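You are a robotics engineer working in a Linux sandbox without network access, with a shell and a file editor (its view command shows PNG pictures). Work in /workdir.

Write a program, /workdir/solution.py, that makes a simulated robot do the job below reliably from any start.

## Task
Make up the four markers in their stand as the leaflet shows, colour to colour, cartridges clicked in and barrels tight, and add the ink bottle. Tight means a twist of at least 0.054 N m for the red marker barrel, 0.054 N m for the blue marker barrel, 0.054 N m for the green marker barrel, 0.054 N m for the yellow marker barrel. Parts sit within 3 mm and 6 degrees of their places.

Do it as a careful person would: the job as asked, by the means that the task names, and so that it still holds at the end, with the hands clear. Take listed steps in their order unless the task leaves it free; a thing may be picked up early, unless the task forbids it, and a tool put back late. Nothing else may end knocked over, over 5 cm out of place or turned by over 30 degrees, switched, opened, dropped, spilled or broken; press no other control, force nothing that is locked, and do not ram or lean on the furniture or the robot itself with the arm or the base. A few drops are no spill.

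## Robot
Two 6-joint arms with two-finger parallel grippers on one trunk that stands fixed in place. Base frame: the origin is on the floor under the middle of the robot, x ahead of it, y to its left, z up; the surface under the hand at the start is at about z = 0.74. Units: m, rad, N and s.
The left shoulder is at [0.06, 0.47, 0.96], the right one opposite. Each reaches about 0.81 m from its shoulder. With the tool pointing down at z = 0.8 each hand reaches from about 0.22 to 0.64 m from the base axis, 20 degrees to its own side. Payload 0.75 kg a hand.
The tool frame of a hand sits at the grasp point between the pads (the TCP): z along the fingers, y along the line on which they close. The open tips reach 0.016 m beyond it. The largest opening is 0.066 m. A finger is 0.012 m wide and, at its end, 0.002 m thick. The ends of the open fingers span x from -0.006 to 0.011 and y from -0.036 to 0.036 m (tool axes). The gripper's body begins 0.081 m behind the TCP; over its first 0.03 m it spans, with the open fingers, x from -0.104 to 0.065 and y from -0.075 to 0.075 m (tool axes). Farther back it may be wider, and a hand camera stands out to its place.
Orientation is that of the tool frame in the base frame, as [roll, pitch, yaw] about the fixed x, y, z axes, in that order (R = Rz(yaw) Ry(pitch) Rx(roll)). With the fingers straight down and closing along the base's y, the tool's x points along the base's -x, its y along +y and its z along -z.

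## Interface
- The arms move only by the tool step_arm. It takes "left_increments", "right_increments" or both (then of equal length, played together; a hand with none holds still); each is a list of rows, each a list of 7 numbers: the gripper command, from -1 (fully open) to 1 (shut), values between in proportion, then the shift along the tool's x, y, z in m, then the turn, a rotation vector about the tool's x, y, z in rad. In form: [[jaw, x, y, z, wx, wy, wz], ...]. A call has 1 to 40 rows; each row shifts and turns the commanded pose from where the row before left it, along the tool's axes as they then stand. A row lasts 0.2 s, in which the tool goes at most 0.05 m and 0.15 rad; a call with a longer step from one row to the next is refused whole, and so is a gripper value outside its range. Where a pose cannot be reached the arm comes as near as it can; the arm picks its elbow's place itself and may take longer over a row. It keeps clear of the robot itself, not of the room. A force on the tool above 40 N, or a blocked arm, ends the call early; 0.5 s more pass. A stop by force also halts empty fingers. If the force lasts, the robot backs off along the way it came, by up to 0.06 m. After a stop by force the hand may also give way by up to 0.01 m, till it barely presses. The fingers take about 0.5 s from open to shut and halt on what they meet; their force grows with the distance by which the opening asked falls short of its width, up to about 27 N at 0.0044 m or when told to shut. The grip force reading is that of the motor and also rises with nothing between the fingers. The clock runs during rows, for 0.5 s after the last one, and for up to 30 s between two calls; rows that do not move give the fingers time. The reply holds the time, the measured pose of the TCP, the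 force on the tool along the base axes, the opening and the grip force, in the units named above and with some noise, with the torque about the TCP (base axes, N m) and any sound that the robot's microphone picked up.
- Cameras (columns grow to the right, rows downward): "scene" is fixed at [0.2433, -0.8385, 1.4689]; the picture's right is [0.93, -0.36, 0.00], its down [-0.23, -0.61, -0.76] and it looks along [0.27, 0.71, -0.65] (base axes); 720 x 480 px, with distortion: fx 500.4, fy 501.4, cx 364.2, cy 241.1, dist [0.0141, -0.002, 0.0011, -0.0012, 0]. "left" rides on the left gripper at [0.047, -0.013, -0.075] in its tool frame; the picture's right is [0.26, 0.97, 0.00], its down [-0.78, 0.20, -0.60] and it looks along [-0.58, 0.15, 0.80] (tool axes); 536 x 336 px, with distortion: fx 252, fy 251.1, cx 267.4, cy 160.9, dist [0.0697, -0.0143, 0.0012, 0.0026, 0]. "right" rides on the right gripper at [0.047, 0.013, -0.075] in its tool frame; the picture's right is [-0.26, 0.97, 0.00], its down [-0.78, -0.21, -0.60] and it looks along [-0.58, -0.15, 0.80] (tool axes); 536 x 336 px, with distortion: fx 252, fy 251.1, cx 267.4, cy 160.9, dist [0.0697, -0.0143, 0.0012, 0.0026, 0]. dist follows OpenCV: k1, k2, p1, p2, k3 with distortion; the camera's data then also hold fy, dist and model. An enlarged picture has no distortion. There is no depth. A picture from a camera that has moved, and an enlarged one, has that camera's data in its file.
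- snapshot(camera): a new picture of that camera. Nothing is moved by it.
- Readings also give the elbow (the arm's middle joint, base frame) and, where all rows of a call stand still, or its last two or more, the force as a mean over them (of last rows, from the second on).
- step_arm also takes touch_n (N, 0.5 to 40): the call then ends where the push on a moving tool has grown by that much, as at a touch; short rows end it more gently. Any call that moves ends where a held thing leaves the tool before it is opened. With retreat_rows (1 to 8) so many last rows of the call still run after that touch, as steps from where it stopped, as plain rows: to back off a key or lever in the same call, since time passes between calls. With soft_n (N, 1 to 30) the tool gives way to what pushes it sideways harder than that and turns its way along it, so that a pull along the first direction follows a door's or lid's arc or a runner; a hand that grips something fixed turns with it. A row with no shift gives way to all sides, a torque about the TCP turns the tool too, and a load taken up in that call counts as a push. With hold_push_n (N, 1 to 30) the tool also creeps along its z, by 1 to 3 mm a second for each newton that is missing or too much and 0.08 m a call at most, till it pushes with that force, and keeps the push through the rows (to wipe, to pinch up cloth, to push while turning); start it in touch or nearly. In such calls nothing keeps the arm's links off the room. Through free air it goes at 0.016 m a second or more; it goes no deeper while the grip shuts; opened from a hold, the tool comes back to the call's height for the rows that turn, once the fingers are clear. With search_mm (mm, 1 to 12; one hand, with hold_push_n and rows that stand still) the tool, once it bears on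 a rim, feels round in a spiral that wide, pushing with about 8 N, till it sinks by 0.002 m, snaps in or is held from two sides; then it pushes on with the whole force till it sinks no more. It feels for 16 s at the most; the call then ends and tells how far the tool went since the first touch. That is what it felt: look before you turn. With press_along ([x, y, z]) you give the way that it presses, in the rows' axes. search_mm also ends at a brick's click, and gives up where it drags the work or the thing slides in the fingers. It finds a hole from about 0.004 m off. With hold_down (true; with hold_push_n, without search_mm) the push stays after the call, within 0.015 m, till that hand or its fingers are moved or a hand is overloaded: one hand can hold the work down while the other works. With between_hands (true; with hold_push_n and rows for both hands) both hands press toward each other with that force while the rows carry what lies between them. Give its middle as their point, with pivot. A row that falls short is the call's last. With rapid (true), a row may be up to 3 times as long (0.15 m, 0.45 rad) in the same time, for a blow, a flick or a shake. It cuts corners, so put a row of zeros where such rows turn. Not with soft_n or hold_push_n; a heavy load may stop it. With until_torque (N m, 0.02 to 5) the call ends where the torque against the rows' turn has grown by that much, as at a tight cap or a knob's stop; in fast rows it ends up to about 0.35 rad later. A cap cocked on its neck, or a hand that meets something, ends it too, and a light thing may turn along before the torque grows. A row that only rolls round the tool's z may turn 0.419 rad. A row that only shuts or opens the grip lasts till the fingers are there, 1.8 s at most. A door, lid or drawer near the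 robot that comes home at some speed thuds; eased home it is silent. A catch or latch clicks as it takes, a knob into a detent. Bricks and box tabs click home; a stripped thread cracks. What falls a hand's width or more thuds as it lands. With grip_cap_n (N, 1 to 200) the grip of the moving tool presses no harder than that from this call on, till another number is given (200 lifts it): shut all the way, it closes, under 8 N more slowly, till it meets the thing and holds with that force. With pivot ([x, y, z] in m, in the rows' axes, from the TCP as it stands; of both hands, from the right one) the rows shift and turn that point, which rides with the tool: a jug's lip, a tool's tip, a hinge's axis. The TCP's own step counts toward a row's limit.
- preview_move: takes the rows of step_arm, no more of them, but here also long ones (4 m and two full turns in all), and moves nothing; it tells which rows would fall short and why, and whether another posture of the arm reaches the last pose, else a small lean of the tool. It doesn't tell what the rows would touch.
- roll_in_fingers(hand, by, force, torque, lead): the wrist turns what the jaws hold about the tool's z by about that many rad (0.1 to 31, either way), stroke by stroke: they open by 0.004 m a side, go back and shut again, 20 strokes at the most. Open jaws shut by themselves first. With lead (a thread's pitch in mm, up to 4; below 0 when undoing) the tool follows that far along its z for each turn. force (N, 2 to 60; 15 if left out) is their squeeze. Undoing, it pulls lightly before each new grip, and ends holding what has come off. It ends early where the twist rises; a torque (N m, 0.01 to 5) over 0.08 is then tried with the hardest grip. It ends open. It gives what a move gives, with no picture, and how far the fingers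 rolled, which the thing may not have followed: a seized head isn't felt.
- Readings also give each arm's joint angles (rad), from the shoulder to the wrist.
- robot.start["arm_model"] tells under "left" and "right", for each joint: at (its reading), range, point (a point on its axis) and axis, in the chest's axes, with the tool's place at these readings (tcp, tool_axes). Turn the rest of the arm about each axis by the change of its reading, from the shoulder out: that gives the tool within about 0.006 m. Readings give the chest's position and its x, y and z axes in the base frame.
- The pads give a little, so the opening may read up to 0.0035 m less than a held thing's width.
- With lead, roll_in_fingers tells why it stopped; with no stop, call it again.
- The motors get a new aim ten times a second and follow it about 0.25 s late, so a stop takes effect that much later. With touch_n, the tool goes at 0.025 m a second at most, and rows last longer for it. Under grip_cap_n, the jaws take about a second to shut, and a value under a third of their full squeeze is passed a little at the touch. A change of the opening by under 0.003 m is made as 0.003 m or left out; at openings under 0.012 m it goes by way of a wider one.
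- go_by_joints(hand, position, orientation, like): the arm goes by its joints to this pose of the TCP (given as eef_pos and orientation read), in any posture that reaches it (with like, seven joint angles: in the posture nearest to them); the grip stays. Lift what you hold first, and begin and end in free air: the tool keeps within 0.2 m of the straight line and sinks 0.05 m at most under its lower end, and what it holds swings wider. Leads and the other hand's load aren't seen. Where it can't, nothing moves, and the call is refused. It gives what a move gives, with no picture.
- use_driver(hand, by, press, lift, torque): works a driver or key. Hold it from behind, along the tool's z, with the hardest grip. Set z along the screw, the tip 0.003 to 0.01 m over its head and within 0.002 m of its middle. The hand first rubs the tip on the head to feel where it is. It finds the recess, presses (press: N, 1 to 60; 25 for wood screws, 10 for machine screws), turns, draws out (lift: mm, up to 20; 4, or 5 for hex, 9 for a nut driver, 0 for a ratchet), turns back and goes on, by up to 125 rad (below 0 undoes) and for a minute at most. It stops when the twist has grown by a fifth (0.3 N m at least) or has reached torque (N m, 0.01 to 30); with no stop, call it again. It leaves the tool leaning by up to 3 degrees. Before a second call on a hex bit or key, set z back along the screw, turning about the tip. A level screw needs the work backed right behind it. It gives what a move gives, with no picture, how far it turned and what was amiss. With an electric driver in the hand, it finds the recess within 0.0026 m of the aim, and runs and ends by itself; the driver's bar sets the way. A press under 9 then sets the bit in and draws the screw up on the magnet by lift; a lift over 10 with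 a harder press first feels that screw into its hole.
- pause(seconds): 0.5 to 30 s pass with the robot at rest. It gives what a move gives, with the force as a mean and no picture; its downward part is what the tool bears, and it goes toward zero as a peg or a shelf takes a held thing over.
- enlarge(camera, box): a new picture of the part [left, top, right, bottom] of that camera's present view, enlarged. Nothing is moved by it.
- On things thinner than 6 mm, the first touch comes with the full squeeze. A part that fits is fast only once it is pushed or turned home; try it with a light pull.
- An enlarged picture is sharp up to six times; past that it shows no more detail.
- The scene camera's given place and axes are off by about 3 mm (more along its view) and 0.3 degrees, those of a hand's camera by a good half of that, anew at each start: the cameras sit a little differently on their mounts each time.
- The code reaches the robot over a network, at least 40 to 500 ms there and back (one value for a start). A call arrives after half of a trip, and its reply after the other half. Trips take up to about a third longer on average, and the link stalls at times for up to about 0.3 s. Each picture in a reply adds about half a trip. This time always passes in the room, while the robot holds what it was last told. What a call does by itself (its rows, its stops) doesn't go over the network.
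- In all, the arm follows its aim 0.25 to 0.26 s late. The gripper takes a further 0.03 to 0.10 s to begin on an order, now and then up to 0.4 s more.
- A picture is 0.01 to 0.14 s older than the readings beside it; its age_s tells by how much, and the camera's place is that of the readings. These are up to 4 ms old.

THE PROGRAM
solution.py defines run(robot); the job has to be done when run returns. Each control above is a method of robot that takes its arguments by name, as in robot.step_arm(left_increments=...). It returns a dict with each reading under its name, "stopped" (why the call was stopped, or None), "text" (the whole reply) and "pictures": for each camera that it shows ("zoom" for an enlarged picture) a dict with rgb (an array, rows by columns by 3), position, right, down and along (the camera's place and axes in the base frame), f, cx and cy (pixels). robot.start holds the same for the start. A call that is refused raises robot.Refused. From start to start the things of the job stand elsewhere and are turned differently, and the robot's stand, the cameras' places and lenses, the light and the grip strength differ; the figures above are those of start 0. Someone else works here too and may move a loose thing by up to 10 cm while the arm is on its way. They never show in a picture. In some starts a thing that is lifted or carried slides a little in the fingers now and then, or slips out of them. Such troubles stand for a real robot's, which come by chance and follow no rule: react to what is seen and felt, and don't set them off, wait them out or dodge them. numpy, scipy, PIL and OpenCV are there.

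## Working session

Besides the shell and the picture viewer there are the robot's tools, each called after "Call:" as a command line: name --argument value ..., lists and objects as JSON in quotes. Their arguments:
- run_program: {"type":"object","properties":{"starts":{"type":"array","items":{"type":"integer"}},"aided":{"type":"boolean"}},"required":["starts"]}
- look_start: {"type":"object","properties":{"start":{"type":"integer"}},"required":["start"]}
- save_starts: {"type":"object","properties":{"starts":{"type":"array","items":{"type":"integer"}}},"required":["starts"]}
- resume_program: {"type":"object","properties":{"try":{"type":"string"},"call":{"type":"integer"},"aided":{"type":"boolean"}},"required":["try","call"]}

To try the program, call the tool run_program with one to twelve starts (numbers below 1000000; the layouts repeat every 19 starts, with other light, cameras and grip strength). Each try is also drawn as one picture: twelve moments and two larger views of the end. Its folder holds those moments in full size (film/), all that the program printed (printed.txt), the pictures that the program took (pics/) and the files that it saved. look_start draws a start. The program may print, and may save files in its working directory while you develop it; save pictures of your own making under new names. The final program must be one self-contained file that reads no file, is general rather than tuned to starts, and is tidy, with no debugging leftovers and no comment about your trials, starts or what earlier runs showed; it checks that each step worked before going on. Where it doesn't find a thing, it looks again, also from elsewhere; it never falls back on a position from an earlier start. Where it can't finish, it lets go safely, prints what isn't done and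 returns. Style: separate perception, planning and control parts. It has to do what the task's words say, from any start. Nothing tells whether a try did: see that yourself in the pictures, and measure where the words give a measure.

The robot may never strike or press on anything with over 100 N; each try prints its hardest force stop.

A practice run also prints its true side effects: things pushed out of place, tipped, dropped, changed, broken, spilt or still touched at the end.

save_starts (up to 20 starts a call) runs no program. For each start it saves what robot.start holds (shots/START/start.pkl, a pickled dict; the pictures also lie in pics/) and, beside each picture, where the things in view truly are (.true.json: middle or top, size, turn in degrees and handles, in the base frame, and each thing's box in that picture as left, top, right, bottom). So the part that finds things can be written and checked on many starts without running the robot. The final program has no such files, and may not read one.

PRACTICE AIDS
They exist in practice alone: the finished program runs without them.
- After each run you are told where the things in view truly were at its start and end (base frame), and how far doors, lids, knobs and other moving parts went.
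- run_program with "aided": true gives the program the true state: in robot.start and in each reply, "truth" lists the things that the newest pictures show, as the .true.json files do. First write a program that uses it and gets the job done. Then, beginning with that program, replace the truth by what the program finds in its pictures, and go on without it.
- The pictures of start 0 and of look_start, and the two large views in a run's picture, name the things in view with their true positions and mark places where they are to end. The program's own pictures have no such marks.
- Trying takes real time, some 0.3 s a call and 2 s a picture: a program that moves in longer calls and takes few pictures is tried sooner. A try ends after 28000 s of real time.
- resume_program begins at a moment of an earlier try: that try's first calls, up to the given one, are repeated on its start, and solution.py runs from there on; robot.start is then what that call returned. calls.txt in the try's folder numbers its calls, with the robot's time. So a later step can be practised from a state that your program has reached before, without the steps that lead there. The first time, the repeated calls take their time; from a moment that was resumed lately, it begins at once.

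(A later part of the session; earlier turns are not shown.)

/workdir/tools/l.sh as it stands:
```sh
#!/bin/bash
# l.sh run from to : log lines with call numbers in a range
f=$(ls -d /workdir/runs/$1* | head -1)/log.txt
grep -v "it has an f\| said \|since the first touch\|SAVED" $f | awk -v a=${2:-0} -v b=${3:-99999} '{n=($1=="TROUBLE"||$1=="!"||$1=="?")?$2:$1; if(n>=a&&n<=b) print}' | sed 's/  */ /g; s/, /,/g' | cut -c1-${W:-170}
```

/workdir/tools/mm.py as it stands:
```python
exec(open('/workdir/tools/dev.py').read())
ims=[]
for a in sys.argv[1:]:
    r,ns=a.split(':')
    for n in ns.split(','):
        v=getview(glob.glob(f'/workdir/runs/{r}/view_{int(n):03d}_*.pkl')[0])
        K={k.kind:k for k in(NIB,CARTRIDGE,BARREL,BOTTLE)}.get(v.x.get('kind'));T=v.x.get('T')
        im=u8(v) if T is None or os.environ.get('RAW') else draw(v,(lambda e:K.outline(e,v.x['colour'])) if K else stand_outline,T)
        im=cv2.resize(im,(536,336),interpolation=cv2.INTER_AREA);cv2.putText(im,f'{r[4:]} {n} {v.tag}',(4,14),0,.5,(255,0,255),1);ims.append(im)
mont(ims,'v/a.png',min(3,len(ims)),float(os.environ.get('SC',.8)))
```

Call:
run_program --starts '[76,77,78,79,80,81,82,83,84,85,88,89]'

```text
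start 76: the program ran to its end; ended at 2098 s after 1255 calls; force stops 0; side effects: none; picture: runs/058_start76/film.png
truly, at the start (base frame, m): marker stand middle [0.543, -0.091, 0.76], turned -55.0 degrees; red nib unit middle [0.335, 0.198, 0.748], turned 1.0 degrees; blue nib unit middle [0.473, 0.161, 0.756], turned -107.0 degrees; green nib unit middle [0.474, 0.299, 0.756], turned 130.0 degrees; yellow nib unit middle [0.331, 0.254, 0.748], turned -17.0 degrees; ink bottle middle [0.383, -0.433, 0.779], turned -154.0 degrees; red ink cartridge middle [0.561, 0.174, 0.779], turned -90.0 degrees; red marker barrel middle [0.527, -0.506, 0.789], turned -89.0 degrees; blue ink cartridge middle [0.561, 0.29, 0.779], turned -90.0 degrees; blue marker barrel middle [0.525, -0.416, 0.789], turned -89.0 degrees; green ink cartridge middle [0.561, 0.116, 0.779], turned -90.0 degrees; green marker barrel middle [0.44, -0.418, 0.789], turned -89.0 degrees; yellow ink cartridge middle [0.561, 0.232, 0.779], turned -90.0 degrees; yellow marker barrel middle [0.442, -0.508, 0.789], turned -89.0 degrees; parts board middle [0.506, 0.205, 0.753], turned -90.0 degrees
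truly, at the end (base frame, m): marker stand middle [0.534, -0.109, 0.76], turned -51.0 degrees; red nib unit middle [0.468, -0.028, 0.775], turned -111.0 degrees; blue nib unit middle [0.501, -0.069, 0.775], turned -51.0 degrees; green nib unit middle [0.534, -0.109, 0.775], turned -51.0 degrees; yellow nib unit middle [0.567, -0.149, 0.775], turned 129.0 degrees; ink bottle middle [0.601, -0.192, 0.8], turned 6.0 degrees; red marker barrel middle [0.468, -0.028, 0.833], turned 180.0 degrees; blue marker barrel middle [0.501, -0.069, 0.833], turned -120.0 degrees; green marker barrel middle [0.534, -0.109, 0.833], turned -35.0 degrees; yellow marker barrel middle [0.567, -0.149, 0.833], turned -161.0 degrees; parts board middle [0.541, -0.486, 0.752], turned -89.0 degrees
setback: the red nib unit didn't go in
   at call 486
all parts are fitted
cpu 107

start 77: the program ran to its end; ended at 3520 s after 1990 calls; force stops 0; side effects: none; picture: runs/058_start77/film.png
truly, at the start (base frame, m): marker stand middle [0.489, 0.055, 0.76], turned 7.0 degrees; red nib unit middle [0.412, 0.44, 0.756], turned 45.0 degrees; blue nib unit middle [0.325, 0.358, 0.749], turned 106.0 degrees; green nib unit middle [0.452, 0.365, 0.756], turned -179.0 degrees; yellow nib unit middle [0.374, 0.369, 0.756], turned -6.0 degrees; ink bottle middle [0.522, -0.402, 0.779], turned 159.0 degrees; red ink cartridge middle [0.561, 0.324, 0.779], turned -90.0 degrees; red marker barrel middle [0.493, -0.342, 0.789], turned -87.0 degrees; blue ink cartridge middle [0.561, 0.44, 0.779], turned -90.0 degrees; blue marker barrel middle [0.488, -0.253, 0.789], turned -87.0 degrees; green ink cartridge middle [0.561, 0.266, 0.779], turned -90.0 degrees; green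 marker barrel middle [0.403, -0.257, 0.789], turned -87.0 degrees; yellow ink cartridge middle [0.561, 0.382, 0.779], turned -90.0 degrees; yellow marker barrel middle [0.408, -0.347, 0.789], turned -87.0 degrees; parts board middle [0.506, 0.355, 0.753], turned -90.0 degrees; parts board middle [0.507, -0.322, 0.752], turned -87.0 degrees
truly, at the end (base frame, m): marker stand middle [0.504, 0.043, 0.76], turned 25.0 degrees; red nib unit middle [0.41, -0.001, 0.775], turned -155.0 degrees; blue nib unit middle [0.457, 0.021, 0.775], turned -35.0 degrees; yellow nib unit middle [0.551, 0.065, 0.775], turned -155.0 degrees; ink bottle middle [0.599, 0.088, 0.8], turned 8.0 degrees; red marker barrel middle [0.41, -0.001, 0.833], turned -139.0 degrees; blue marker barrel middle [0.457, 0.021, 0.833], turned 138.0 degrees; green marker barrel middle [0.504, 0.043, 0.833], turned -83.0 degrees; yellow marker barrel middle [0.551, 0.065, 0.833], turned 45.0 degrees; parts board middle [0.503, 0.357, 0.753], turned -90.0 degrees; parts board middle [0.504, -0.322, 0.752], turned -86.0 degrees
setback: the green nib unit didn't go in
   at call 390
setback: a pose is out of reach
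   at call 530
setback: the red nib unit can't be handed over as it is held
   at call 537
setback: the yellow marker barrel doesn't show in its seat
   at call 1356
setback: the yellow marker barrel isn't where it was
   at call 1400
setback: the yellow marker barrel isn't where it was
   at call 1417
setback: the yellow marker barrel isn't where it was
   at call 1460
setback: the yellow marker barrel isn't to be found
   at call 1551
setback: the yellow marker barrel isn't where it was
   at call 1567
setback: the yellow marker barrel isn't where it was
   at call 1610
setback: the yellow marker barrel isn't where it was
   at call 1623
setback: the ink bottle didn't go in
   at call 1764
not fitted: yellow marker barrel
cpu 202

start 78: the program ran to its end; ended at 2289 s after 1205 calls; force stops 1, the hardest at 40 N; side effects: none; picture: runs/058_start78/film.png
truly, at the start (base frame, m): marker stand middle [0.412, 0.002, 0.76], turned -51.0 degrees; red nib unit middle [0.398, 0.31, 0.756], turned 87.0 degrees; blue nib unit middle [0.345, 0.276, 0.756], turned -128.0 degrees; green nib unit middle [0.281, 0.271, 0.756], turned -118.0 degrees; yellow nib unit middle [0.39, 0.265, 0.756], turned 153.0 degrees; ink bottle middle [0.479, -0.289, 0.779], turned 120.0 degrees; red ink cartridge middle [0.459, 0.263, 0.779], turned -91.0 degrees; red marker barrel middle [0.417, -0.368, 0.789], turned -91.0 degrees; blue ink cartridge middle [0.462, 0.379, 0.779], turned -91.0 degrees; blue marker barrel middle [0.418, -0.278, 0.789], turned -91.0 degrees; green ink cartridge middle [0.457, 0.205, 0.779], turned -91.0 degrees; green marker barrel middle [0.334, -0.276, 0.789], turned -91.0 degrees; yellow ink cartridge middle [0.46, 0.321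, 0.779], turned -91.0 degrees; yellow marker barrel middle [0.332, -0.366, 0.789], turned -91.0 degrees; parts board middle [0.405, 0.296, 0.753], turned -91.0 degrees; parts board middle [0.432, -0.348, 0.752], turned -91.0 degrees
truly, at the end (base frame, m): marker stand middle [0.418, -0.017, 0.76], turned -58.0 degrees; blue nib unit middle [0.39, 0.027, 0.775], turned -58.0 degrees; green nib unit middle [0.418, -0.017, 0.775], turned -58.0 degrees; yellow nib unit middle [0.445, -0.061, 0.775], turned 124.0 degrees; ink bottle middle [0.473, -0.107, 0.8], turned 122.0 degrees; red ink cartridge middle [0.363, 0.072, 0.823], turned -147.0 degrees; red marker barrel middle [0.363, 0.072, 0.833], turned -14.0 degrees; blue ink cartridge middle [0.39, 0.027, 0.823], turned -97.0 degrees; blue marker barrel middle [0.39, 0.027, 0.833], turned -14.0 degrees; green ink cartridge middle [0.418, -0.017, 0.823], turned -78.0 degrees; green marker barrel middle [0.418, -0.017, 0.833], turned -176.0 degrees; yellow ink cartridge middle [0.445, -0.061, 0.823], turned -77.0 degrees; yellow marker barrel middle [0.445, -0.061, 0.833], turned -27.0 degrees; parts board middle [0.431, -0.349, 0.752], turned -91.0 degrees; parts board middle [0.406, 0.296, 0.753], turned -91.0 degrees
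setback: there is no way to take the red nib unit
   at call 355
all parts are fitted
cpu 111

start 79: the program ran to its end; ended at 2327 s after 1086 calls; force stops 1, the hardest at 40 N; side effects: none; picture: runs/058_start79/film.png
truly, at the start (base frame, m): marker stand middle [0.475, -0.081, 0.76], turned 23.0 degrees; red nib unit middle [0.444, 0.258, 0.756], turned -108.0 degrees; blue nib unit middle [0.322, 0.278, 0.756], turned -125.0 degrees; green nib unit middle [0.308, 0.227, 0.756], turned 117.0 degrees; yellow nib unit middle [0.366, 0.273, 0.756], turned 64.0 degrees; ink bottle middle [0.423, -0.452, 0.779], turned 129.0 degrees; red ink cartridge middle [0.511, 0.274, 0.779], turned -90.0 degrees; red marker barrel middle [0.457, -0.377, 0.789], turned -84.0 degrees; blue ink cartridge middle [0.511, 0.39, 0.779], turned -90.0 degrees; blue marker barrel middle [0.447, -0.288, 0.789], turned -84.0 degrees; green ink cartridge middle [0.511, 0.216, 0.779], turned -90.0 degrees; green marker barrel middle [0.363, -0.297, 0.789], turned -84.0 degrees; yellow ink cartridge middle [0.511, 0.332, 0.779], turned -90.0 degrees; yellow marker barrel middle [0.372, -0.386, 0.789], turned -84.0 degrees; parts board middle [0.456, 0.305, 0.753], turned -90.0 degrees; parts board middle [0.469, -0.356, 0.752], turned -84.0 degrees
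truly, at the end (base frame, m): marker stand middle [0.474, -0.068, 0.76], turned 18.0 degrees; red nib unit middle [0.375, -0.099, 0.775], turned 18.0 degrees; blue nib unit middle [0.424, -0.084, 0.775], turned 78.0 degrees; green nib unit middle [0.473, -0.068, 0.775], turned 20.0 degrees; yellow nib unit middle [0.523, -0.052, 0.775], turned 138.0 degrees; ink bottle middle [0.574, -0.036, 0.8], turned -140.0 degrees; red ink cartridge middle [0.375, -0.099, 0.823], turned -75.0 degrees; red marker barrel middle [0.375, -0.099, 0.833], turned -66.0 degrees; blue ink cartridge middle [0.424, -0.084, 0.823], turned -71.0 degrees; blue marker barrel middle [0.424, -0.084, 0.833], turned -65.0 degrees; green ink cartridge middle [0.473, -0.068, 0.823], turned -68.0 degrees; green marker barrel middle [0.473, -0.068, 0.833], turned -62.0 degrees; yellow ink cartridge middle [0.523, -0.052, 0.823], turned -71.0 degrees; yellow marker barrel middle [0.523, -0.052, 0.833], turned -174.0 degrees; parts board middle [0.469, -0.356, 0.752], turned -84.0 degrees; parts board middle [0.455, 0.307, 0.753], turned -90.0 degrees
setback: there is no way to take the green nib unit
   at call 262
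all parts are fitted
cpu 104

start 80: the program ran to its end; ended at 2264 s after 1315 calls; force stops 0; side effects: markers nib3 is still touched; picture: runs/058_start80/film.png
truly, at the start (base frame, m): marker stand middle [0.481, -0.139, 0.76], turned 172.0 degrees; red nib unit middle [0.334, 0.166, 0.756], turned 162.0 degrees; blue nib unit middle [0.376, 0.27, 0.756], turned -18.0 degrees; green nib unit middle [0.414, 0.246, 0.756], turned -81.0 degrees; yellow nib unit middle [0.27, 0.215, 0.748], turned 172.0 degrees; ink bottle middle [0.455, -0.525, 0.779], turned 77.0 degrees; red ink cartridge middle [0.514, 0.18, 0.779], turned -85.0 degrees; red marker barrel middle [0.457, -0.462, 0.789], turned -82.0 degrees; blue ink cartridge middle [0.504, 0.295, 0.779], turned -85.0 degrees; blue marker barrel middle [0.445, -0.373, 0.789], turned -82.0 degrees; green ink cartridge middle [0.519, 0.122, 0.779], turned -85.0 degrees; green marker barrel middle [0.361, -0.384, 0.789], turned -82.0 degrees; yellow ink cartridge middle [0.509, 0.237, 0.779], turned -85.0 degrees; yellow marker barrel middle [0.373, -0.473, 0.789], turned -82.0 degrees; parts board middle [0.457, 0.206, 0.753], turned -85.0 degrees
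truly, at the end (base frame, m): marker stand middle [0.464, -0.138, 0.76], turned 168.0 degrees; red nib unit middle [0.566, -0.16, 0.775], turned 168.0 degrees; blue nib unit middle [0.515, -0.149, 0.775], turned 168.0 degrees; green nib unit middle [0.464, -0.138, 0.775], turned 168.0 degrees; ink bottle middle [0.36, -0.117, 0.8], turned -114.0 degrees; red ink cartridge middle [0.566, -0.16, 0.823], turned -34.0 degrees; red marker barrel middle [0.566, -0.16, 0.833], turned 73.0 degrees; blue ink cartridge middle [0.667, -0.025, 0.745], turned -1.0 degrees; blue marker barrel middle [0.443, -0.373, 0.789], turned -82.0 degrees; green ink cartridge middle [0.464, -0.138, 0.823], turned -52.0 degrees; green marker barrel middle [0.464, -0.138, 0.833], turned 88.0 degrees; yellow ink cartridge middle [0.51, 0.239, 0.779], turned -85.0 degrees; yellow marker barrel middle [0.371, -0.474, 0.789], turned -82.0 degrees; parts board middle [0.468, -0.44, 0.752], turned -82.0 degrees
setback: the left arm was stopped on its way
   at call 287
setback: the yellow nib unit isn't to be found
   at call 386
setback: the yellow nib unit isn't to be found
   at call 482
setback: the yellow nib unit isn't to be found
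   at call 578
setback: the blue ink cartridge doesn't show in its seat
   at call 769
setback: there is no way to take the blue ink cartridge
   at call 943
setback: there is no way to take the blue ink cartridge
   at call 953
setback: there is no way to take the blue ink cartridge
   at call 962
setback: there is no way to take the blue ink cartridge
   at call 971
setback: there is no way to take the blue ink cartridge
   at call 980
setback: there is no way to take the blue ink cartridge
   at call 989
setback: there is no way to take the blue ink cartridge
   at call 998
setback: there is no way to take the blue ink cartridge
   at call 1007
setback: there is no way to take the blue ink cartridge
   at call 1016
setback: there is no way to take the blue ink cartridge
   at call 1025
not fitted: yellow nib unit, blue ink cartridge, yellow ink cartridge, blue marker barrel, yellow marker barrel
cpu 128

start 81: the program ran to its end; ended at 2677 s after 1304 calls; force stops 0; side effects: none; picture: runs/058_start81/film.png
truly, at the start (base frame, m): marker stand middle [0.538, -0.025, 0.76], turned -157.0 degrees; red nib unit middle [0.438, 0.308, 0.756], turned 2.0 degrees; blue nib unit middle [0.398, 0.2, 0.756], turned 106.0 degrees; green nib unit middle [0.466, 0.236, 0.756], turned -119.0 degrees; yellow nib unit middle [0.392, 0.257, 0.756], turned -9.0 degrees; ink bottle middle [0.564, -0.355, 0.779], turned -75.0 degrees; red ink cartridge middle [0.566, 0.219, 0.779], turned -86.0 degrees; red marker barrel middle [0.496, -0.394, 0.789], turned -99.0 degrees; blue ink cartridge middle [0.558, 0.335, 0.779], turned -86.0 degrees; blue marker barrel middle [0.51, -0.305, 0.789], turned -99.0 degrees; green ink cartridge middle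 [0.57, 0.162, 0.779], turned -86.0 degrees; green marker barrel middle [0.426, -0.292, 0.789], turned -99.0 degrees; yellow ink cartridge middle [0.562, 0.277, 0.779], turned -86.0 degrees; yellow marker barrel middle [0.412, -0.381, 0.789], turned -99.0 degrees; parts board middle [0.509, 0.246, 0.753], turned -86.0 degrees
truly, at the end (base frame, m): marker stand middle [0.51, -0.016, 0.76], turned -142.0 degrees; red nib unit middle [0.591, 0.049, 0.775], turned -82.0 degrees; blue nib unit middle [0.55, 0.016, 0.775], turned -82.0 degrees; green nib unit middle [0.51, -0.016, 0.775], turned -142.0 degrees; yellow nib unit middle [0.469, -0.048, 0.775], turned -142.0 degrees; ink bottle middle [0.427, -0.081, 0.8], turned -150.0 degrees; red marker barrel middle [0.591, 0.049, 0.833], turned -29.0 degrees; blue marker barrel middle [0.55, 0.016, 0.833], turned 124.0 degrees; green marker barrel middle [0.51, -0.016, 0.833], turned 124.0 degrees; yellow marker barrel middle [0.469, -0.048, 0.833], turned 118.0 degrees; parts board middle [0.519, -0.395, 0.752], turned -94.0 degrees
all parts are fitted
cpu 125

start 82: the program ran to its end; ended at 2392 s after 1257 calls; force stops 0; side effects: none; picture: runs/058_start82/film.png
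truly, at the start (base frame, m): marker stand middle [0.514, -0.006, 0.76], turned 45.0 degrees; red nib unit middle [0.432, 0.233, 0.756], turned 73.0 degrees; blue nib unit middle [0.441, 0.377, 0.756], turned 157.0 degrees; green nib unit middle [0.477, 0.299, 0.756], turned -105.0 degrees; yellow nib unit middle [0.406, 0.328, 0.756], turned -165.0 degrees; ink bottle middle [0.421, -0.4, 0.779], turned 170.0 degrees; red ink cartridge middle [0.561, 0.274, 0.779], turned -90.0 degrees; red marker barrel middle [0.478, -0.33, 0.789], turned -100.0 degrees; blue ink cartridge middle [0.561, 0.39, 0.779], turned -90.0 degrees; blue marker barrel middle [0.494, -0.241, 0.789], turned -100.0 degrees; green ink cartridge middle [0.561, 0.216, 0.779], turned -90.0 degrees; green marker barrel middle [0.41, -0.226, 0.789], turned -100.0 degrees; yellow ink cartridge middle [0.561, 0.332, 0.779], turned -90.0 degrees; yellow marker barrel middle [0.394, -0.315, 0.789], turned -100.0 degrees; parts board middle [0.506, 0.305, 0.753], turned -90.0 degrees; parts board middle [0.496, -0.312, 0.752], turned -100.0 degrees
truly, at the end (base frame, m): marker stand middle [0.501, 0.006, 0.76], turned 42.0 degrees; red nib unit middle [0.424, -0.063, 0.775], turned 42.0 degrees; blue nib unit middle [0.462, -0.029, 0.775], turned 162.0 degrees; yellow nib unit middle [0.539, 0.041, 0.775], turned -138.0 degrees; ink bottle middle [0.579, 0.077, 0.8], turned -42.0 degrees; red marker barrel middle [0.424, -0.063, 0.833], turned 177.0 degrees; blue marker barrel middle [0.462, -0.029, 0.833], turned -106.0 degrees; green marker barrel middle [0.501, 0.006, 0.833], turned -59.0 degrees; yellow marker barrel middle [0.539, 0.041, 0.833], turned 46.0 degrees; parts board middle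 [0.495, -0.315, 0.752], turned -99.0 degrees; parts board middle [0.504, 0.306, 0.753], turned -90.0 degrees
setback: the stand isn't where it was
   at call 641
setback: the stand isn't where it was
   at call 648
setback: the stand isn't where it was
   at call 655
setback: the stand isn't where it was
   at call 720
all parts are fitted
cpu 113

start 83: the program ran to its end; ended at 2223 s after 1088 calls; force stops 0; side effects: none; picture: runs/058_start83/film.png
truly, at the start (base frame, m): marker stand middle [0.471, -0.165, 0.76], turned 93.0 degrees; red nib unit middle [0.358, 0.22, 0.756], turned -113.0 degrees; blue nib unit middle [0.432, 0.058, 0.756], turned 22.0 degrees; green nib unit middle [0.354, 0.087, 0.756], turned 150.0 degrees; yellow nib unit middle [0.364, 0.166, 0.756], turned 176.0 degrees; ink bottle middle [0.542, -0.466, 0.779], turned -109.0 degrees; red ink cartridge middle [0.565, 0.122, 0.779], turned -86.0 degrees; red marker barrel middle [0.479, -0.53, 0.789], turned -98.0 degrees; blue ink cartridge middle [0.556, 0.237, 0.779], turned -86.0 degrees; blue marker barrel middle [0.492, -0.441, 0.789], turned -98.0 degrees; green ink cartridge middle [0.569, 0.064, 0.779], turned -86.0 degrees; green marker barrel middle [0.408, -0.428, 0.789], turned -98.0 degrees; yellow ink cartridge middle [0.56, 0.179, 0.779], turned -86.0 degrees; yellow marker barrel middle [0.395, -0.517, 0.789], turned -98.0 degrees; parts board middle [0.507, 0.149, 0.753], turned -86.0 degrees
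truly, at the end (base frame, m): marker stand middle [0.467, -0.14, 0.76], turned 87.0 degrees; red nib unit middle [0.461, -0.243, 0.775], turned 147.0 degrees; blue nib unit middle [0.464, -0.191, 0.775], turned 147.0 degrees; green nib unit middle [0.466, -0.14, 0.775], turned 147.0 degrees; yellow nib unit middle [0.469, -0.088, 0.775], turned -151.0 degrees; ink bottle middle [0.472, -0.033, 0.8], turned 54.0 degrees; red ink cartridge middle [0.461, -0.243, 0.823], turned -14.0 degrees; red marker barrel middle [0.461, -0.243, 0.833], turned 175.0 degrees; blue ink cartridge middle [0.464, -0.191, 0.823], turned -27.0 degrees; blue marker barrel middle [0.464, -0.191, 0.833], turned -12.0 degrees; green ink cartridge middle [0.466, -0.14, 0.823], turned -65.0 degrees; green marker barrel middle [0.466, -0.14, 0.833], turned -12.0 degrees; yellow ink cartridge middle [0.469, -0.088, 0.823], turned -3.0 degrees; yellow marker barrel middle [0.469, -0.088, 0.833], turned 21.0 degrees; parts board middle [0.496, -0.513, 0.752], turned -98.0 degrees
setback: the fingers didn't get to the blue nib unit
   at call 294
all parts are fitted
cpu 109

start 84: the program ran to its end; ended at 2037 s after 1062 calls; force stops 0; side effects: none; picture: runs/058_start84/film.png
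truly, at the start (base frame, m): marker stand middle [0.477, -0.058, 0.76], turned -62.0 degrees; red nib unit middle [0.439, 0.285, 0.756], turned -103.0 degrees; blue nib unit middle [0.444, 0.228, 0.756], turned -13.0 degrees; green nib unit middle [0.33, 0.274, 0.756], turned 41.0 degrees; yellow nib unit middle [0.344, 0.231, 0.756], turned -57.0 degrees; ink bottle middle [0.334, -0.496, 0.779], turned -167.0 degrees; red ink cartridge middle [0.511, 0.224, 0.779], turned -90.0 degrees; red marker barrel middle [0.467, -0.452, 0.789], turned -93.0 degrees; blue ink cartridge middle [0.511, 0.34, 0.779], turned -90.0 degrees; blue marker barrel middle [0.472, -0.362, 0.789], turned -93.0 degrees; green ink cartridge middle [0.511, 0.166, 0.779], turned -90.0 degrees; green marker barrel middle [0.387, -0.357, 0.789], turned -93.0 degrees; yellow ink cartridge middle [0.511, 0.282, 0.779], turned -90.0 degrees; yellow marker barrel middle [0.382, -0.447, 0.789], turned -93.0 degrees; parts board middle [0.456, 0.255, 0.753], turned -90.0 degrees; parts board middle [0.483, -0.432, 0.752], turned -93.0 degrees
truly, at the end (base frame, m): marker stand middle [0.475, -0.049, 0.76], turned -57.0 degrees; red nib unit middle [0.418, 0.038, 0.775], turned -57.0 degrees; blue nib unit middle [0.447, -0.005, 0.775], turned 3.0 degrees; green nib unit middle [0.475, -0.049, 0.775], turned -56.0 degrees; yellow nib unit middle [0.503, -0.092, 0.775], turned -57.0 degrees; ink bottle middle [0.532, -0.138, 0.8], turned 15.0 degrees; red marker barrel middle [0.418, 0.038, 0.833], turned -19.0 degrees; blue ink cartridge middle [0.447, -0.005, 0.823], turned -121.0 degrees; blue marker barrel middle [0.447, -0.005, 0.833], turned -31.0 degrees; green ink cartridge middle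 [0.475, -0.049, 0.823], turned -68.0 degrees; green marker barrel middle [0.475, -0.049, 0.833], turned -30.0 degrees; yellow ink cartridge middle [0.503, -0.092, 0.823], turned -66.0 degrees; yellow marker barrel middle [0.503, -0.092, 0.833], turned -46.0 degrees; parts board middle [0.486, -0.433, 0.752], turned -93.0 degrees; parts board middle [0.455, 0.255, 0.753], turned -90.0 degrees
all parts are fitted
cpu 101

start 85: the program ran to its end; ended at 1705 s after 1010 calls; force stops 0; side effects: none; picture: runs/058_start85/film.png
truly, at the start (base frame, m): marker stand middle [0.456, -0.075, 0.76], turned -28.0 degrees; red nib unit middle [0.315, 0.264, 0.756], turned 87.0 degrees; blue nib unit middle [0.439, 0.213, 0.756], turned -24.0 degrees; green nib unit middle [0.436, 0.277, 0.756], turned 37.0 degrees; yellow nib unit middle [0.319, 0.223, 0.756], turned -176.0 degrees; ink bottle middle [0.564, -0.411, 0.779], turned -175.0 degrees; red ink cartridge middle [0.511, 0.228, 0.779], turned -88.0 degrees; red marker barrel middle [0.44, -0.437, 0.789], turned -83.0 degrees; blue ink cartridge middle [0.507, 0.344, 0.779], turned -88.0 degrees; blue marker barrel middle [0.428, -0.348, 0.789], turned -83.0 degrees; green ink cartridge middle [0.514, 0.17, 0.779], turned -88.0 degrees; green marker barrel middle [0.344, -0.359, 0.789], turned -83.0 degrees; yellow ink cartridge middle [0.509, 0.286, 0.779], turned -88.0 degrees; yellow marker barrel middle [0.355, -0.448, 0.789], turned -83.0 degrees; parts board middle [0.455, 0.257, 0.753], turned -88.0 degrees; parts board middle [0.452, -0.415, 0.752], turned -83.0 degrees
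truly, at the end (base frame, m): marker stand middle [0.445, -0.078, 0.76], turned -21.0 degrees; green nib unit middle [0.445, -0.078, 0.775], turned -21.0 degrees; yellow nib unit middle [0.494, -0.096, 0.775], turned -21.0 degrees; ink bottle middle [0.544, -0.115, 0.8], turned 18.0 degrees; red marker barrel middle [0.348, -0.041, 0.833], turned -101.0 degrees; blue ink cartridge middle [0.397, -0.06, 0.823], turned -117.0 degrees; blue marker barrel middle [0.397, -0.06, 0.833], turned -72.0 degrees; green ink cartridge middle [0.445, -0.078, 0.823], turned -50.0 degrees; green marker barrel middle [0.445, -0.078, 0.833], turned -88.0 degrees; yellow ink cartridge middle [0.494, -0.096, 0.823], turned -46.0 degrees; yellow marker barrel middle [0.494, -0.096, 0.833], turned -87.0 degrees; parts board middle [0.451, -0.415, 0.752], turned -83.0 degrees; parts board middle [0.455, 0.257, 0.753], turned -88.0 degrees
all parts are fitted
cpu 96

start 88: the program ran to its end; ended at 2299 s after 1206 calls; force stops 1, the hardest at 40 N; side effects: none; picture: runs/058_start88/film.png
truly, at the start (base frame, m): marker stand middle [0.587, -0.179, 0.76], turned 99.0 degrees; red nib unit middle [0.338, 0.095, 0.756], turned -58.0 degrees; blue nib unit middle [0.385, 0.093, 0.756], turned 179.0 degrees; green nib unit middle [0.417, 0.173, 0.756], turned 154.0 degrees; yellow nib unit middle [0.262, 0.179, 0.748], turned -18.0 degrees; ink bottle middle [0.524, -0.494, 0.779], turned 29.0 degrees; red ink cartridge middle [0.509, 0.123, 0.779], turned -92.0 degrees; red marker barrel middle [0.458, -0.525, 0.789], turned -82.0 degrees; blue ink cartridge middle [0.513, 0.238, 0.779], turned -92.0 degrees; blue marker barrel middle [0.446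, -0.436, 0.789], turned -82.0 degrees; green ink cartridge middle [0.507, 0.065, 0.779], turned -92.0 degrees; green marker barrel middle [0.362, -0.447, 0.789], turned -82.0 degrees; yellow ink cartridge middle [0.511, 0.18, 0.779], turned -92.0 degrees; yellow marker barrel middle [0.374, -0.536, 0.789], turned -82.0 degrees; parts board middle [0.455, 0.155, 0.753], turned -92.0 degrees
truly, at the end (base frame, m): marker stand middle [0.573, -0.188, 0.76], turned 100.0 degrees; red nib unit middle [0.591, -0.29, 0.775], turned 100.0 degrees; blue nib unit middle [0.582, -0.239, 0.775], turned 100.0 degrees; green nib unit middle [0.573, -0.188, 0.775], turned 100.0 degrees; yellow nib unit middle [0.564, -0.137, 0.775], turned -20.0 degrees; ink bottle middle [0.554, -0.083, 0.8], turned 115.0 degrees; red ink cartridge middle [0.591, -0.29, 0.823], turned 8.0 degrees; red marker barrel middle [0.591, -0.29, 0.833], turned 18.0 degrees; blue ink cartridge middle [0.582, -0.239, 0.823], turned 3.0 degrees; blue marker barrel middle [0.582, -0.239, 0.833], turned -51.0 degrees; green ink cartridge middle [0.573, -0.188, 0.823], turned 3.0 degrees; green marker barrel middle [0.573, -0.188, 0.833], turned -61.0 degrees; yellow ink cartridge middle [0.564, -0.137, 0.823], turned 14.0 degrees; yellow marker barrel middle [0.564, -0.137, 0.833], turned 48.0 degrees; parts board middle [0.469, -0.503, 0.752], turned -83.0 degrees
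setback: the yellow nib unit can't be handed over as it is held
   at call 295
all parts are fitted
cpu 134

start 89: the program ran to its end; ended at 2109 s after 1340 calls; force stops 0; side effects: none; picture: runs/058_start89/film.png
truly, at the start (base frame, m): marker stand middle [0.517, -0.082, 0.76], turned -33.0 degrees; red nib unit middle [0.499, 0.213, 0.756], turned 110.0 degrees; blue nib unit middle [0.354, 0.172, 0.756], turned 72.0 degrees; green nib unit middle [0.488, 0.294, 0.756], turned -79.0 degrees; yellow nib unit middle [0.362, 0.26, 0.756], turned -66.0 degrees; ink bottle middle [0.423, -0.502, 0.779], turned 133.0 degrees; red ink cartridge middle [0.562, 0.211, 0.779], turned -93.0 degrees; red marker barrel middle [0.502, -0.418, 0.789], turned -95.0 degrees; blue ink cartridge middle [0.569, 0.326, 0.779], turned -93.0 degrees; blue marker barrel middle [0.51, -0.329, 0.789], turned -95.0 degrees; green ink cartridge middle [0.559, 0.153, 0.779], turned -93.0 degrees; green marker barrel middle [0.425, -0.322, 0.789], turned -95.0 degrees; yellow ink cartridge middle [0.566, 0.268, 0.779], turned -93.0 degrees; yellow marker barrel middle [0.418, -0.411, 0.789], turned -95.0 degrees; parts board middle [0.509, 0.245, 0.753], turned -93.0 degrees; parts board middle [0.519, -0.4, 0.752], turned -95.0 degrees
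truly, at the end (base frame, m): marker stand middle [0.503, -0.087, 0.76], turned -33.0 degrees; blue nib unit middle [0.459, -0.059, 0.775], turned 27.0 degrees; green nib unit middle [0.503, -0.087, 0.775], turned 28.0 degrees; yellow nib unit middle [0.546, -0.116, 0.775], turned -33.0 degrees; ink bottle middle [0.591, -0.145, 0.8], turned -56.0 degrees; red marker barrel middle [0.416, -0.031, 0.833], turned 57.0 degrees; blue ink cartridge middle [0.459, -0.059, 0.823], turned -63.0 degrees; blue marker barrel middle [0.459, -0.059, 0.833], turned 168.0 degrees; green ink cartridge middle [0.503, -0.087, 0.823], turned -30.0 degrees; green marker barrel middle [0.503, -0.087, 0.833], turned 123.0 degrees; yellow ink cartridge middle [0.546, -0.116, 0.823], turned -41.0 degrees; yellow marker barrel middle [0.546, -0.116, 0.833], turned 84.0 degrees; parts board middle [0.518, -0.4, 0.752], turned -95.0 degrees
setback: the green nib unit didn't go in
   at call 479
all parts are fitted
cpu 121
```

```bash
cd /workdir; W=190 tools/l.sh 058_start77 1290 1470
```

```text
 1290 stand v194 ([0.7,0.2,-0.3,0.1,-0.5,-0.1],0.96,259) 
 1299 above r [0.4,-0.2,-3.6] lag [1,20,-2,-6,3,5] w 0.0308
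 1303 rolled r [1.7,-1.6,-5.6] lag [2,25,8,2,0,8] w 0.0178
 1303 twist 0.062 
 1311 rolled r [1.7,-1.6,-3.3] lag [3,23,9,4,0,5] w 0.0178
 1311 twist 0.086 
 1319 rolled r [1.7,-2.6,-3.1] lag [3,27,1,3,7,2] w 0.0178
 1319 twist 0.032 
 ! 1328 stopped in row 31 (right hand) the torque grew by the amount asked; the commanded pose is now the measured one
 1328 rolled r [0.1,-2.2,1.3] lag [0,28,7,1,-1,0] w 0.0178
 1328 twist 0.021 
 1329 twist 0.131 
 1330 twist 0.099 
 1331 twist 0.15 
 1332 twist 0.151 
 1333 twist 0.143 
 1334 twist 0.188 
 1335 twist 0.201 
 1336 twist 0.211 
 1337 twist 0.19 
 1338 twist 0.241 
 1339 twist 0.16 
 1340 twist 0.15 
 1341 twist 0.183 
 1342 twist 0.151 
 1344 screwed 3 True
 1348 stand v195 ([-0.3,-0.4,-0.8,0.2,0.1,0.1],0.97,248) 
 1349 seat v196 ([0.6,-0.7,-0.8,2.0,3.4,-0.0],0.38,57) 
 1352 stand v197 ([0.5,-0.6,-1.4,-0.0,-0.2,0.1],0.95,197) 
 1353 seat v198 ([2.5,-0.5,-2.4,-0.0,-3.6,0.0],0.05,8) 
 1355 stand v199 ([-0.3,-0.3,-2.1,-0.1,-0.2,-0.0],0.91,211) 
 1356 seat v200 ([2.4,-0.6,-3.0,-0.9,-3.3,0.0],0.07,11) 
TROUBLE 1356 trouble Trouble("the yellow marker barrel doesn't show in its seat") ['advance','fasten','check_seat']
 1361 locate v201 ([-0.4,1.3,-0.9,2.8,-0.1,0.1],0.92,315) ('',array([ 0.427 ,-0.0904,-0.2216]))
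 1363 stand v202 ([-0.4,0.4,-0.1,0.1,0.3,-0.2],0.95,198) 
 1364 seat v203 ([0.1,-0.5,11.5,1.8,0.9,0.0],0.34,42) 
 1366 stand v204 ([0.5,-0.4,-1.2,0.1,0.1,0.2],0.92,183) 
 1367 seat v205 ([1.2,-1.1,-1.5,-2.1,0.1,-0.0],0.06,9) 
 1369 stand v206 ([0.4,-0.6,-1.2,-0.0,-0.2,-0.1],0.93,271) 
 1370 seat v207 ([1.9,-0.6,-2.8,-0.7,-3.2,0.0],0.09,13) 
 1372 stand v208 ([-1.0,-0.2,-1.6,0.2,-0.2,0.0],0.94,200) 
 1373 seat v209 ([0.0,-0.0,4.6,3.6,2.0,-0.0],0.04,6) 
 1396 stock yellow marker barrel 0.25 [ 0.534 -0.121 0.818] up None
 1400 inspect v220 ([-8.6,-4.3,-1.1,-3.5,0.7,-0.0],0.23,34) 
TROUBLE 1400 trouble Trouble("the yellow marker barrel isn't where it was") ['advance','fetch','inspect']
 1406 locate v221 ([0.5,0.9,-0.6,2.9,-0.2,0.1],0.91,310) ('',array([ 0.4271,-0.0903,-0.2219]))
 1414 stock yellow marker barrel 0.28 [ 0.477 -0.132 0.818] up None
 1417 inspect v226 ([0.6,-1.9,0.4,-2.7,0.7,-0.0],0.11,17) 
TROUBLE 1417 trouble Trouble("the yellow marker barrel isn't where it was") ['advance','fetch','inspect']
 1423 locate v227 ([0.1,-0.2,-0.6,2.9,-0.1,-0.0],0.91,316) ('',array([ 0.4271,-0.0905,-0.2221]))
 1425 stand v228 ([-0.5,0.4,0.1,0.1,0.3,-0.2],0.96,196) 
 1426 seat v229 ([-0.3,0.4,-1.1,2.3,1.6,-0.0],0.37,43) 
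 1428 stand v230 ([0.7,-0.2,-1.1,0.1,0.1,0.2],0.92,185) 
 1429 seat v231 ([1.7,-1.0,-0.3,-0.1,-0.7,-0.0],0.07,10) 
 1431 stand v232 ([0.0,-1.0,-1.3,-0.0,-0.2,-0.1],0.93,268) 
 1432 seat v233 ([2.2,-0.4,-2.3,-0.1,-3.4,0.0],0.09,13) 
 1434 stand v234 ([-0.7,0.2,-1.6,0.2,-0.2,0.1],0.92,198) 
 1435 seat v235 ([2.1,0.5,-2.5,1.6,-2.8,0.0],0.07,11) 
 1456 stock yellow marker barrel 0.24 [ 0.534 -0.121 0.818] up None
 1460 inspect v246 ([-5.9,-4.4,-0.6,-3.7,-0.4,-0.0],0.21,32) 
TROUBLE 1460 trouble Trouble("the yellow marker barrel isn't where it was") ['advance','fetch','inspect']
 1466 locate v247 ([0.6,0.5,-0.9,2.8,-0.1,0.0],0.92,314) ('',array([ 0.4271,-0.0905,-0.2219]))
```

```bash
cd /workdir && W=190 tools/l.sh 058_start80 255 330; echo ...; W=190 tools/l.sh 058_start80 715 800; echo ...;  W=190 tools/l.sh 058_start80 925 965
```

```text
 262 probe r [-1.4,-0.3,2.7] lag [-5,27,-2,3,-13,-9] w 0.0153
 267 stand v55 ([-1.1,0.8,1.1,-0.0,0.1,0.1],0.92,274) 
 268 seat v56 ([0.4,-0.2,-0.6,0.1,1.3,-0.7],0.9,73) 
268 done blue nib unit 467.7 cpu 48
 272 inspect v57 ([4.7,-1.8,3.5,1.2,3.5,4.5],0.85,134) 
272 pick yellow nib unit L merit 1.71 tilt 22 open 35 480.1
 283 take l [0.1,0.8,0.4] lag [-1,19,3,-6,0,1] w 0.0344
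 284 shut l [-0.1,1.0,-0.1] lag [-1,17,3,-6,-1,2] w 0.0171
 285 lifted l [-0.5,-2.3,0.2] lag [-1,-17,-2,-3,5,4] w 0.0171
 286 held v58 ([0.7,-0.4,1.8,0.6,-0.0,-1.5],0.84,108) 
 ! 287 heard thud,thud
 ! 287 stopped in row 31 (left hand) the held thing left the tool; the commanded pose is now the measured one
TROUBLE 287 trouble Trouble('the left arm was stopped on its way') ['advance','deliver','receive','go','swing']
 295 locate v59 ([1.6,-0.5,0.8,-1.0,-0.2,0.3],0.99,381) ('',array([ 0.3957,-0.0543,2.5523]))
...
 715 stand v198 ([0.0,0.2,0.3,0.1,-0.0,0.1],0.96,211) 
 723 above r [0.4,0.0,-4.5] lag [1,-26,8,-4,-1,-3] w 0.0211
 725 push 6 r [-0.5,-0.3,-4.7] lag [0,34,17,-3,-1,0] w 0.0083
 ! 726 heard snap
 726 push 10 r [-0.7,-0.5,-6.2] lag [0,41,22,-1,2,0] w 0.0083
729 done green ink cartridge 1295.9 cpu 93
 733 inspect v199 ([4.3,-4.3,-2.8,1.0,-0.1,0.0],1.0,59) 
733 pick blue ink cartridge L merit 1.85 tilt 30 open 25 1307.4
 739 take l [-0.2,-0.6,1.3] lag [1,-17,-6,-2,-2,1] w 0.0252
 740 shut l [0.2,-0.7,1.7] lag [1,-16,-6,-2,-1,1] w 0.008
 741 lifted l [-1.1,-0.6,-0.7] lag [1,-19,-5,-5,0,12] w 0.008
 742 held v200 ([0.2,1.9,1.1,0.8,0.2,-0.0],0.82,76) 
 744 stand v201 ([0.2,1.2,-0.2,0.1,-0.1,-0.0],1.0,145) 
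 746 held v202 ([1.2,-4.0,-3.7,-4.3,-1.4,-0.1],0.83,76) 
 748 stand v203 ([0.7,0.7,0.8,0.1,-0.1,-0.1],1.0,109) 
 756 probe l [-1.0,1.0,2.3] lag [-1,28,-16,-6,0,-3] w 0.008
 761 stand v204 ([-1.0,-1.2,-0.6,0.2,-0.1,0.1],0.98,178) 
 762 seat v205 ([0.3,-0.6,-2.2,1.7,1.0,-0.0],0.26,22) 
 765 stand v206 ([1.0,0.0,-0.0,0.2,-0.1,0.1],1.0,284) 
 766 seat v207 ([0.1,0.8,-0.5,-1.9,0.5,0.0],0.08,5) 
 768 stand v208 ([0.1,0.5,-1.4,-0.1,0.0,0.0],0.98,236) 
 769 seat v209 ([0.1,-0.8,-2.2,2.4,0.7,0.0],0.23,20) 
TROUBLE 769 trouble Trouble("the blue ink cartridge doesn't show in its seat") ['advance','deliver','check_seat']
 775 locate v210 ([-0.5,-0.4,0.7,-1.0,-0.2,0.1],0.97,354) ('',array([ 0.3956,-0.0541,2.552 ]))
 777 stand v211 ([-0.1,0.1,0.0,0.2,0.0,-0.1],0.99,221) 
 778 seat v212 ([0.6,0.2,-1.9,-0.2,1.8,0.0],0.26,22) 
 780 stand v213 ([-0.3,-0.1,-0.2,0.1,0.2,-0.1],0.94,239) 
 781 seat v214 ([0.1,0.7,-1.9,-1.9,0.2,0.0],0.25,21) 
 783 stand v215 ([0.7,-1.1,-0.6,-0.0,0.1,-0.1],0.93,260) 
 784 seat v216 ([-0.5,0.6,-2.1,-1.7,-1.2,-0.0],0.27,23) 
 786 stand v217 ([0.2,-0.1,-0.6,-0.1,-0.0,-0.0],0.98,252) 
 787 seat v218 ([-0.8,-0.1,-1.6,-4.3,-3.7,-0.0],0.39,34) 
 795 stock blue ink cartridge 0.36 [ 0.666 -0.028 0.742] lying None
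 799 inspect v223 ([0.9,-4.9,0.6,1.1,1.6,0.0],0.85,50) 
799 pick red ink cartridge L merit 1.53 tilt 42 open 25 1403.7
...
 925 seat v243 ([-2.0,0.2,0.8,0.6,1.1,0.0],0.96,83) 
 929 stand v244 ([0.2,0.2,0.1,0.1,0.0,0.2],0.97,111) 
 935 above r [0.4,-0.2,-0.7] lag [3,19,14,0,-7,-2] w 0.0218
 937 push 6 r [-0.2,0.2,-1.5] lag [1,34,18,-1,-1,1] w 0.0083
 938 push 10 r [-0.6,-0.1,-1.5] lag [0,44,22,0,-2,0] w 0.0083
 939 push 14 r [-1.2,-0.6,-1.5] lag [1,55,22,4,1,0] w 0.0083
 ! 940 heard snap
 940 push 18 r [-1.1,-0.7,-2.7] lag [1,59,31,0,-3,1] w 0.0083
943 done red ink cartridge 1564.6 cpu 103
TROUBLE 943 trouble Trouble('there is no way to take the blue ink cartridge') ['advance','fetch']
 949 locate v245 ([0.5,-0.5,0.9,-1.0,-0.3,-0.0],0.96,350) ('',array([ 0.3958,-0.0542,2.5522]))
 953 stock blue ink cartridge 0.44 [ 0.667 -0.029 0.742] lying None
TROUBLE 953 trouble Trouble('there is no way to take the blue ink cartridge') ['advance','fetch']
 958 locate v248 ([0.2,0.1,0.8,-1.0,-0.3,-0.0],0.96,352) ('',array([ 0.3956,-0.0542,2.5519]))
 962 stock blue ink cartridge 0.44 [ 0.667 -0.029 0.742] lying None
TROUBLE 962 trouble Trouble('there is no way to take the blue ink cartridge') ['advance','fetch']
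```

```bash
cd /workdir && RAW=1 SC=0.9 python3 tools/mm.py 058_start77:195,196,197,198,199,200; cp v/a.png v/b.png;  SC=0.9 python3 tools/mm.py 058_start80:57,58,200,202,203,205
```

```text
(no output)
```

View /workdir/v/b.png

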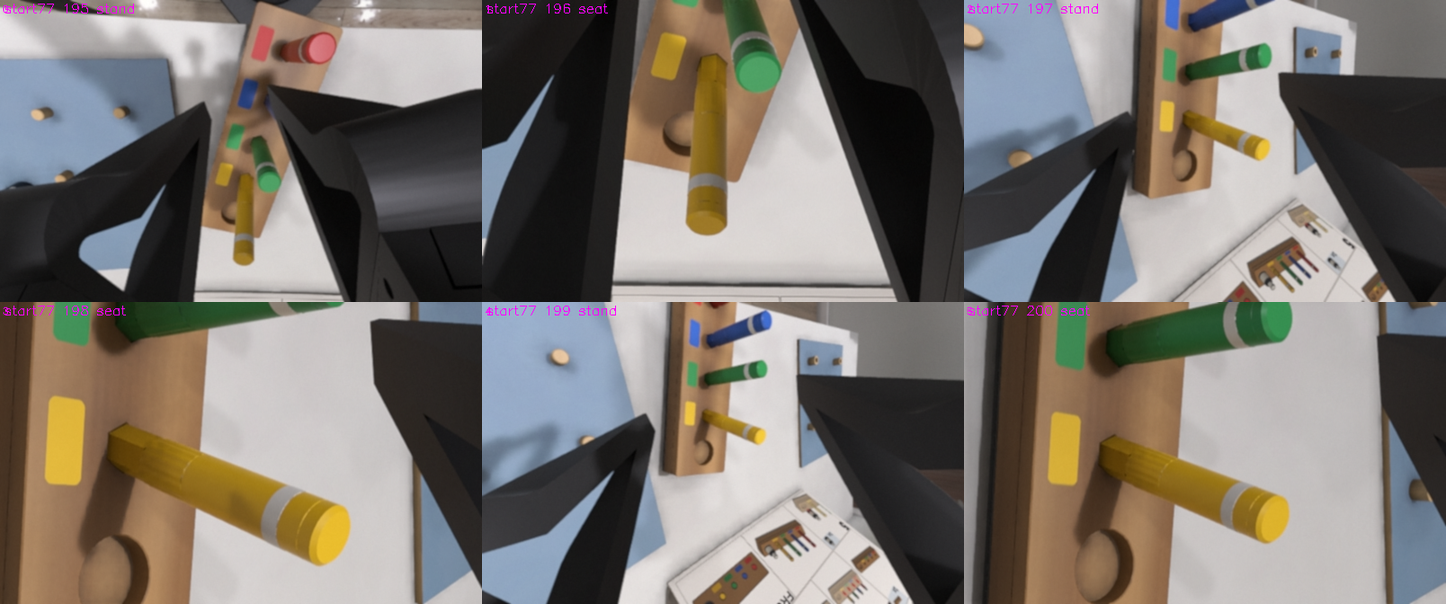

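View /workdir/v/a.png

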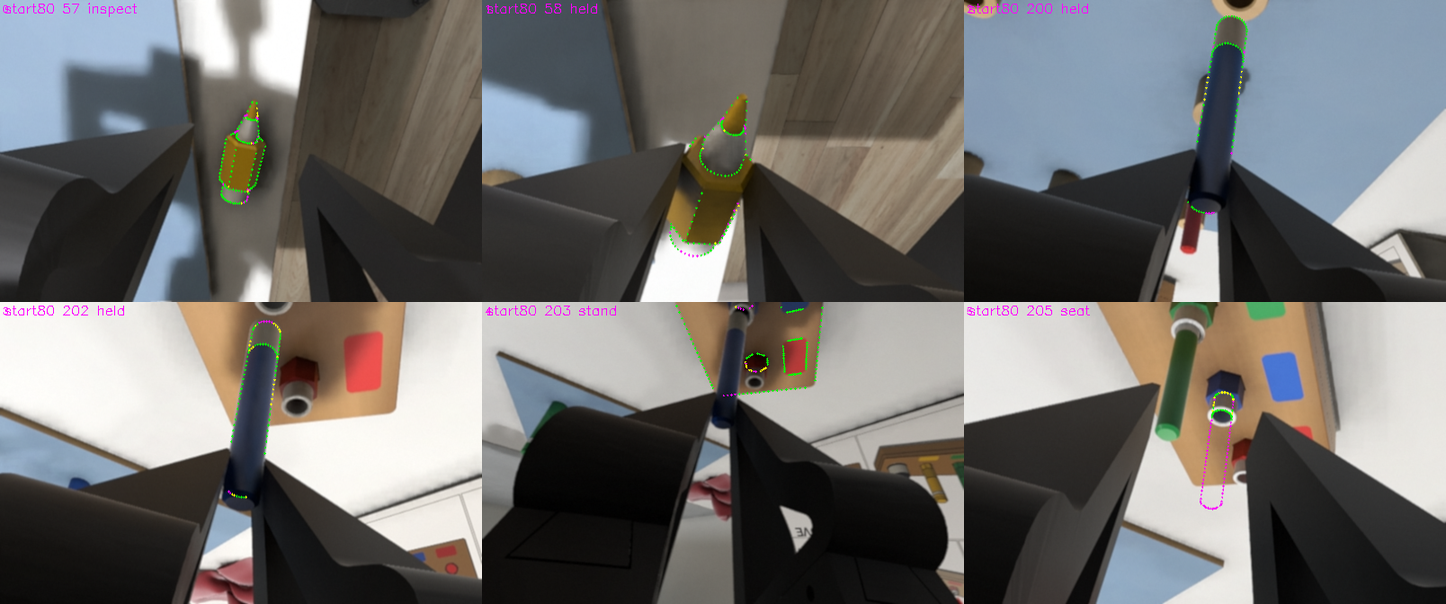

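```bash
cd /workdir && cat tools/calls.py; grep -n "^13[2-4][0-9]\b" runs/058_start77/calls.txt | cut -c1-220 | sed -n 7,28p; ls runs/058_start77 | grep -v view_ | tr '\n' ' '
```

```text
import sys
r,a,b=sys.argv[1],float(sys.argv[2]),float(sys.argv[3])
out=[];last=0
for l in open(f'/workdir/runs/{r}/calls.txt'):
    w=l.split();t=float(w[1])
    if a<=t<=b:
        k={'step_arm':'s','snapshot':'SNAP','enlarge':'ZOOM','go_by_joints':'GBJ'}.get(w[3],w[3])
        out.append(f'[{w[0]}@{t:.0f} {k}]' if k!='s' else f'{t-last:.1f}')
    last=t
print(' '.join(out))
1326:1326 2418.6 s step_arm
1327:1327 2420.3 s step_arm
1328:1328 2428.3 s step_arm
1329:1329 2429.9 s step_arm
1330:1330 2431.5 s step_arm
1331:1331 2433.1 s step_arm
1332:1332 2434.7 s step_arm
1333:1333 2436.2 s step_arm
1334:1334 2438.0 s step_arm
1335:1335 2439.6 s step_arm
1336:1336 2441.3 s step_arm
1337:1337 2442.8 s step_arm
1338:1338 2444.5 s step_arm
1339:1339 2446.1 s step_arm
1340:1340 2447.7 s step_arm
1341:1341 2449.3 s step_arm
1342:1342 2450.8 s step_arm
1343:1343 2452.4 s step_arm
1344:1344 2454.4 s step_arm
1345:1345 2456.6 s step_arm
1346:1346 2457.6 s go_by_joints
1347:1347 2459.6 s step_arm
calls.txt film film.png follow.pkl log.txt pics printed.txt solution.py state_blue_ink_cartridge.pkl state_blue_marker_barrel.pkl state_blue_nib_unit.pkl state_green_ink_cartridge.pkl state_green_marker_barrel.pkl state_green_nib_unit.pkl state_ink_bottle.pkl state_red_ink_cartridge.pkl state_red_marker_barrel.pkl state_red_nib_unit.pkl state_survey.pkl state_yellow_ink_cartridge.pkl state_yellow_nib_unit.pkl 
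```

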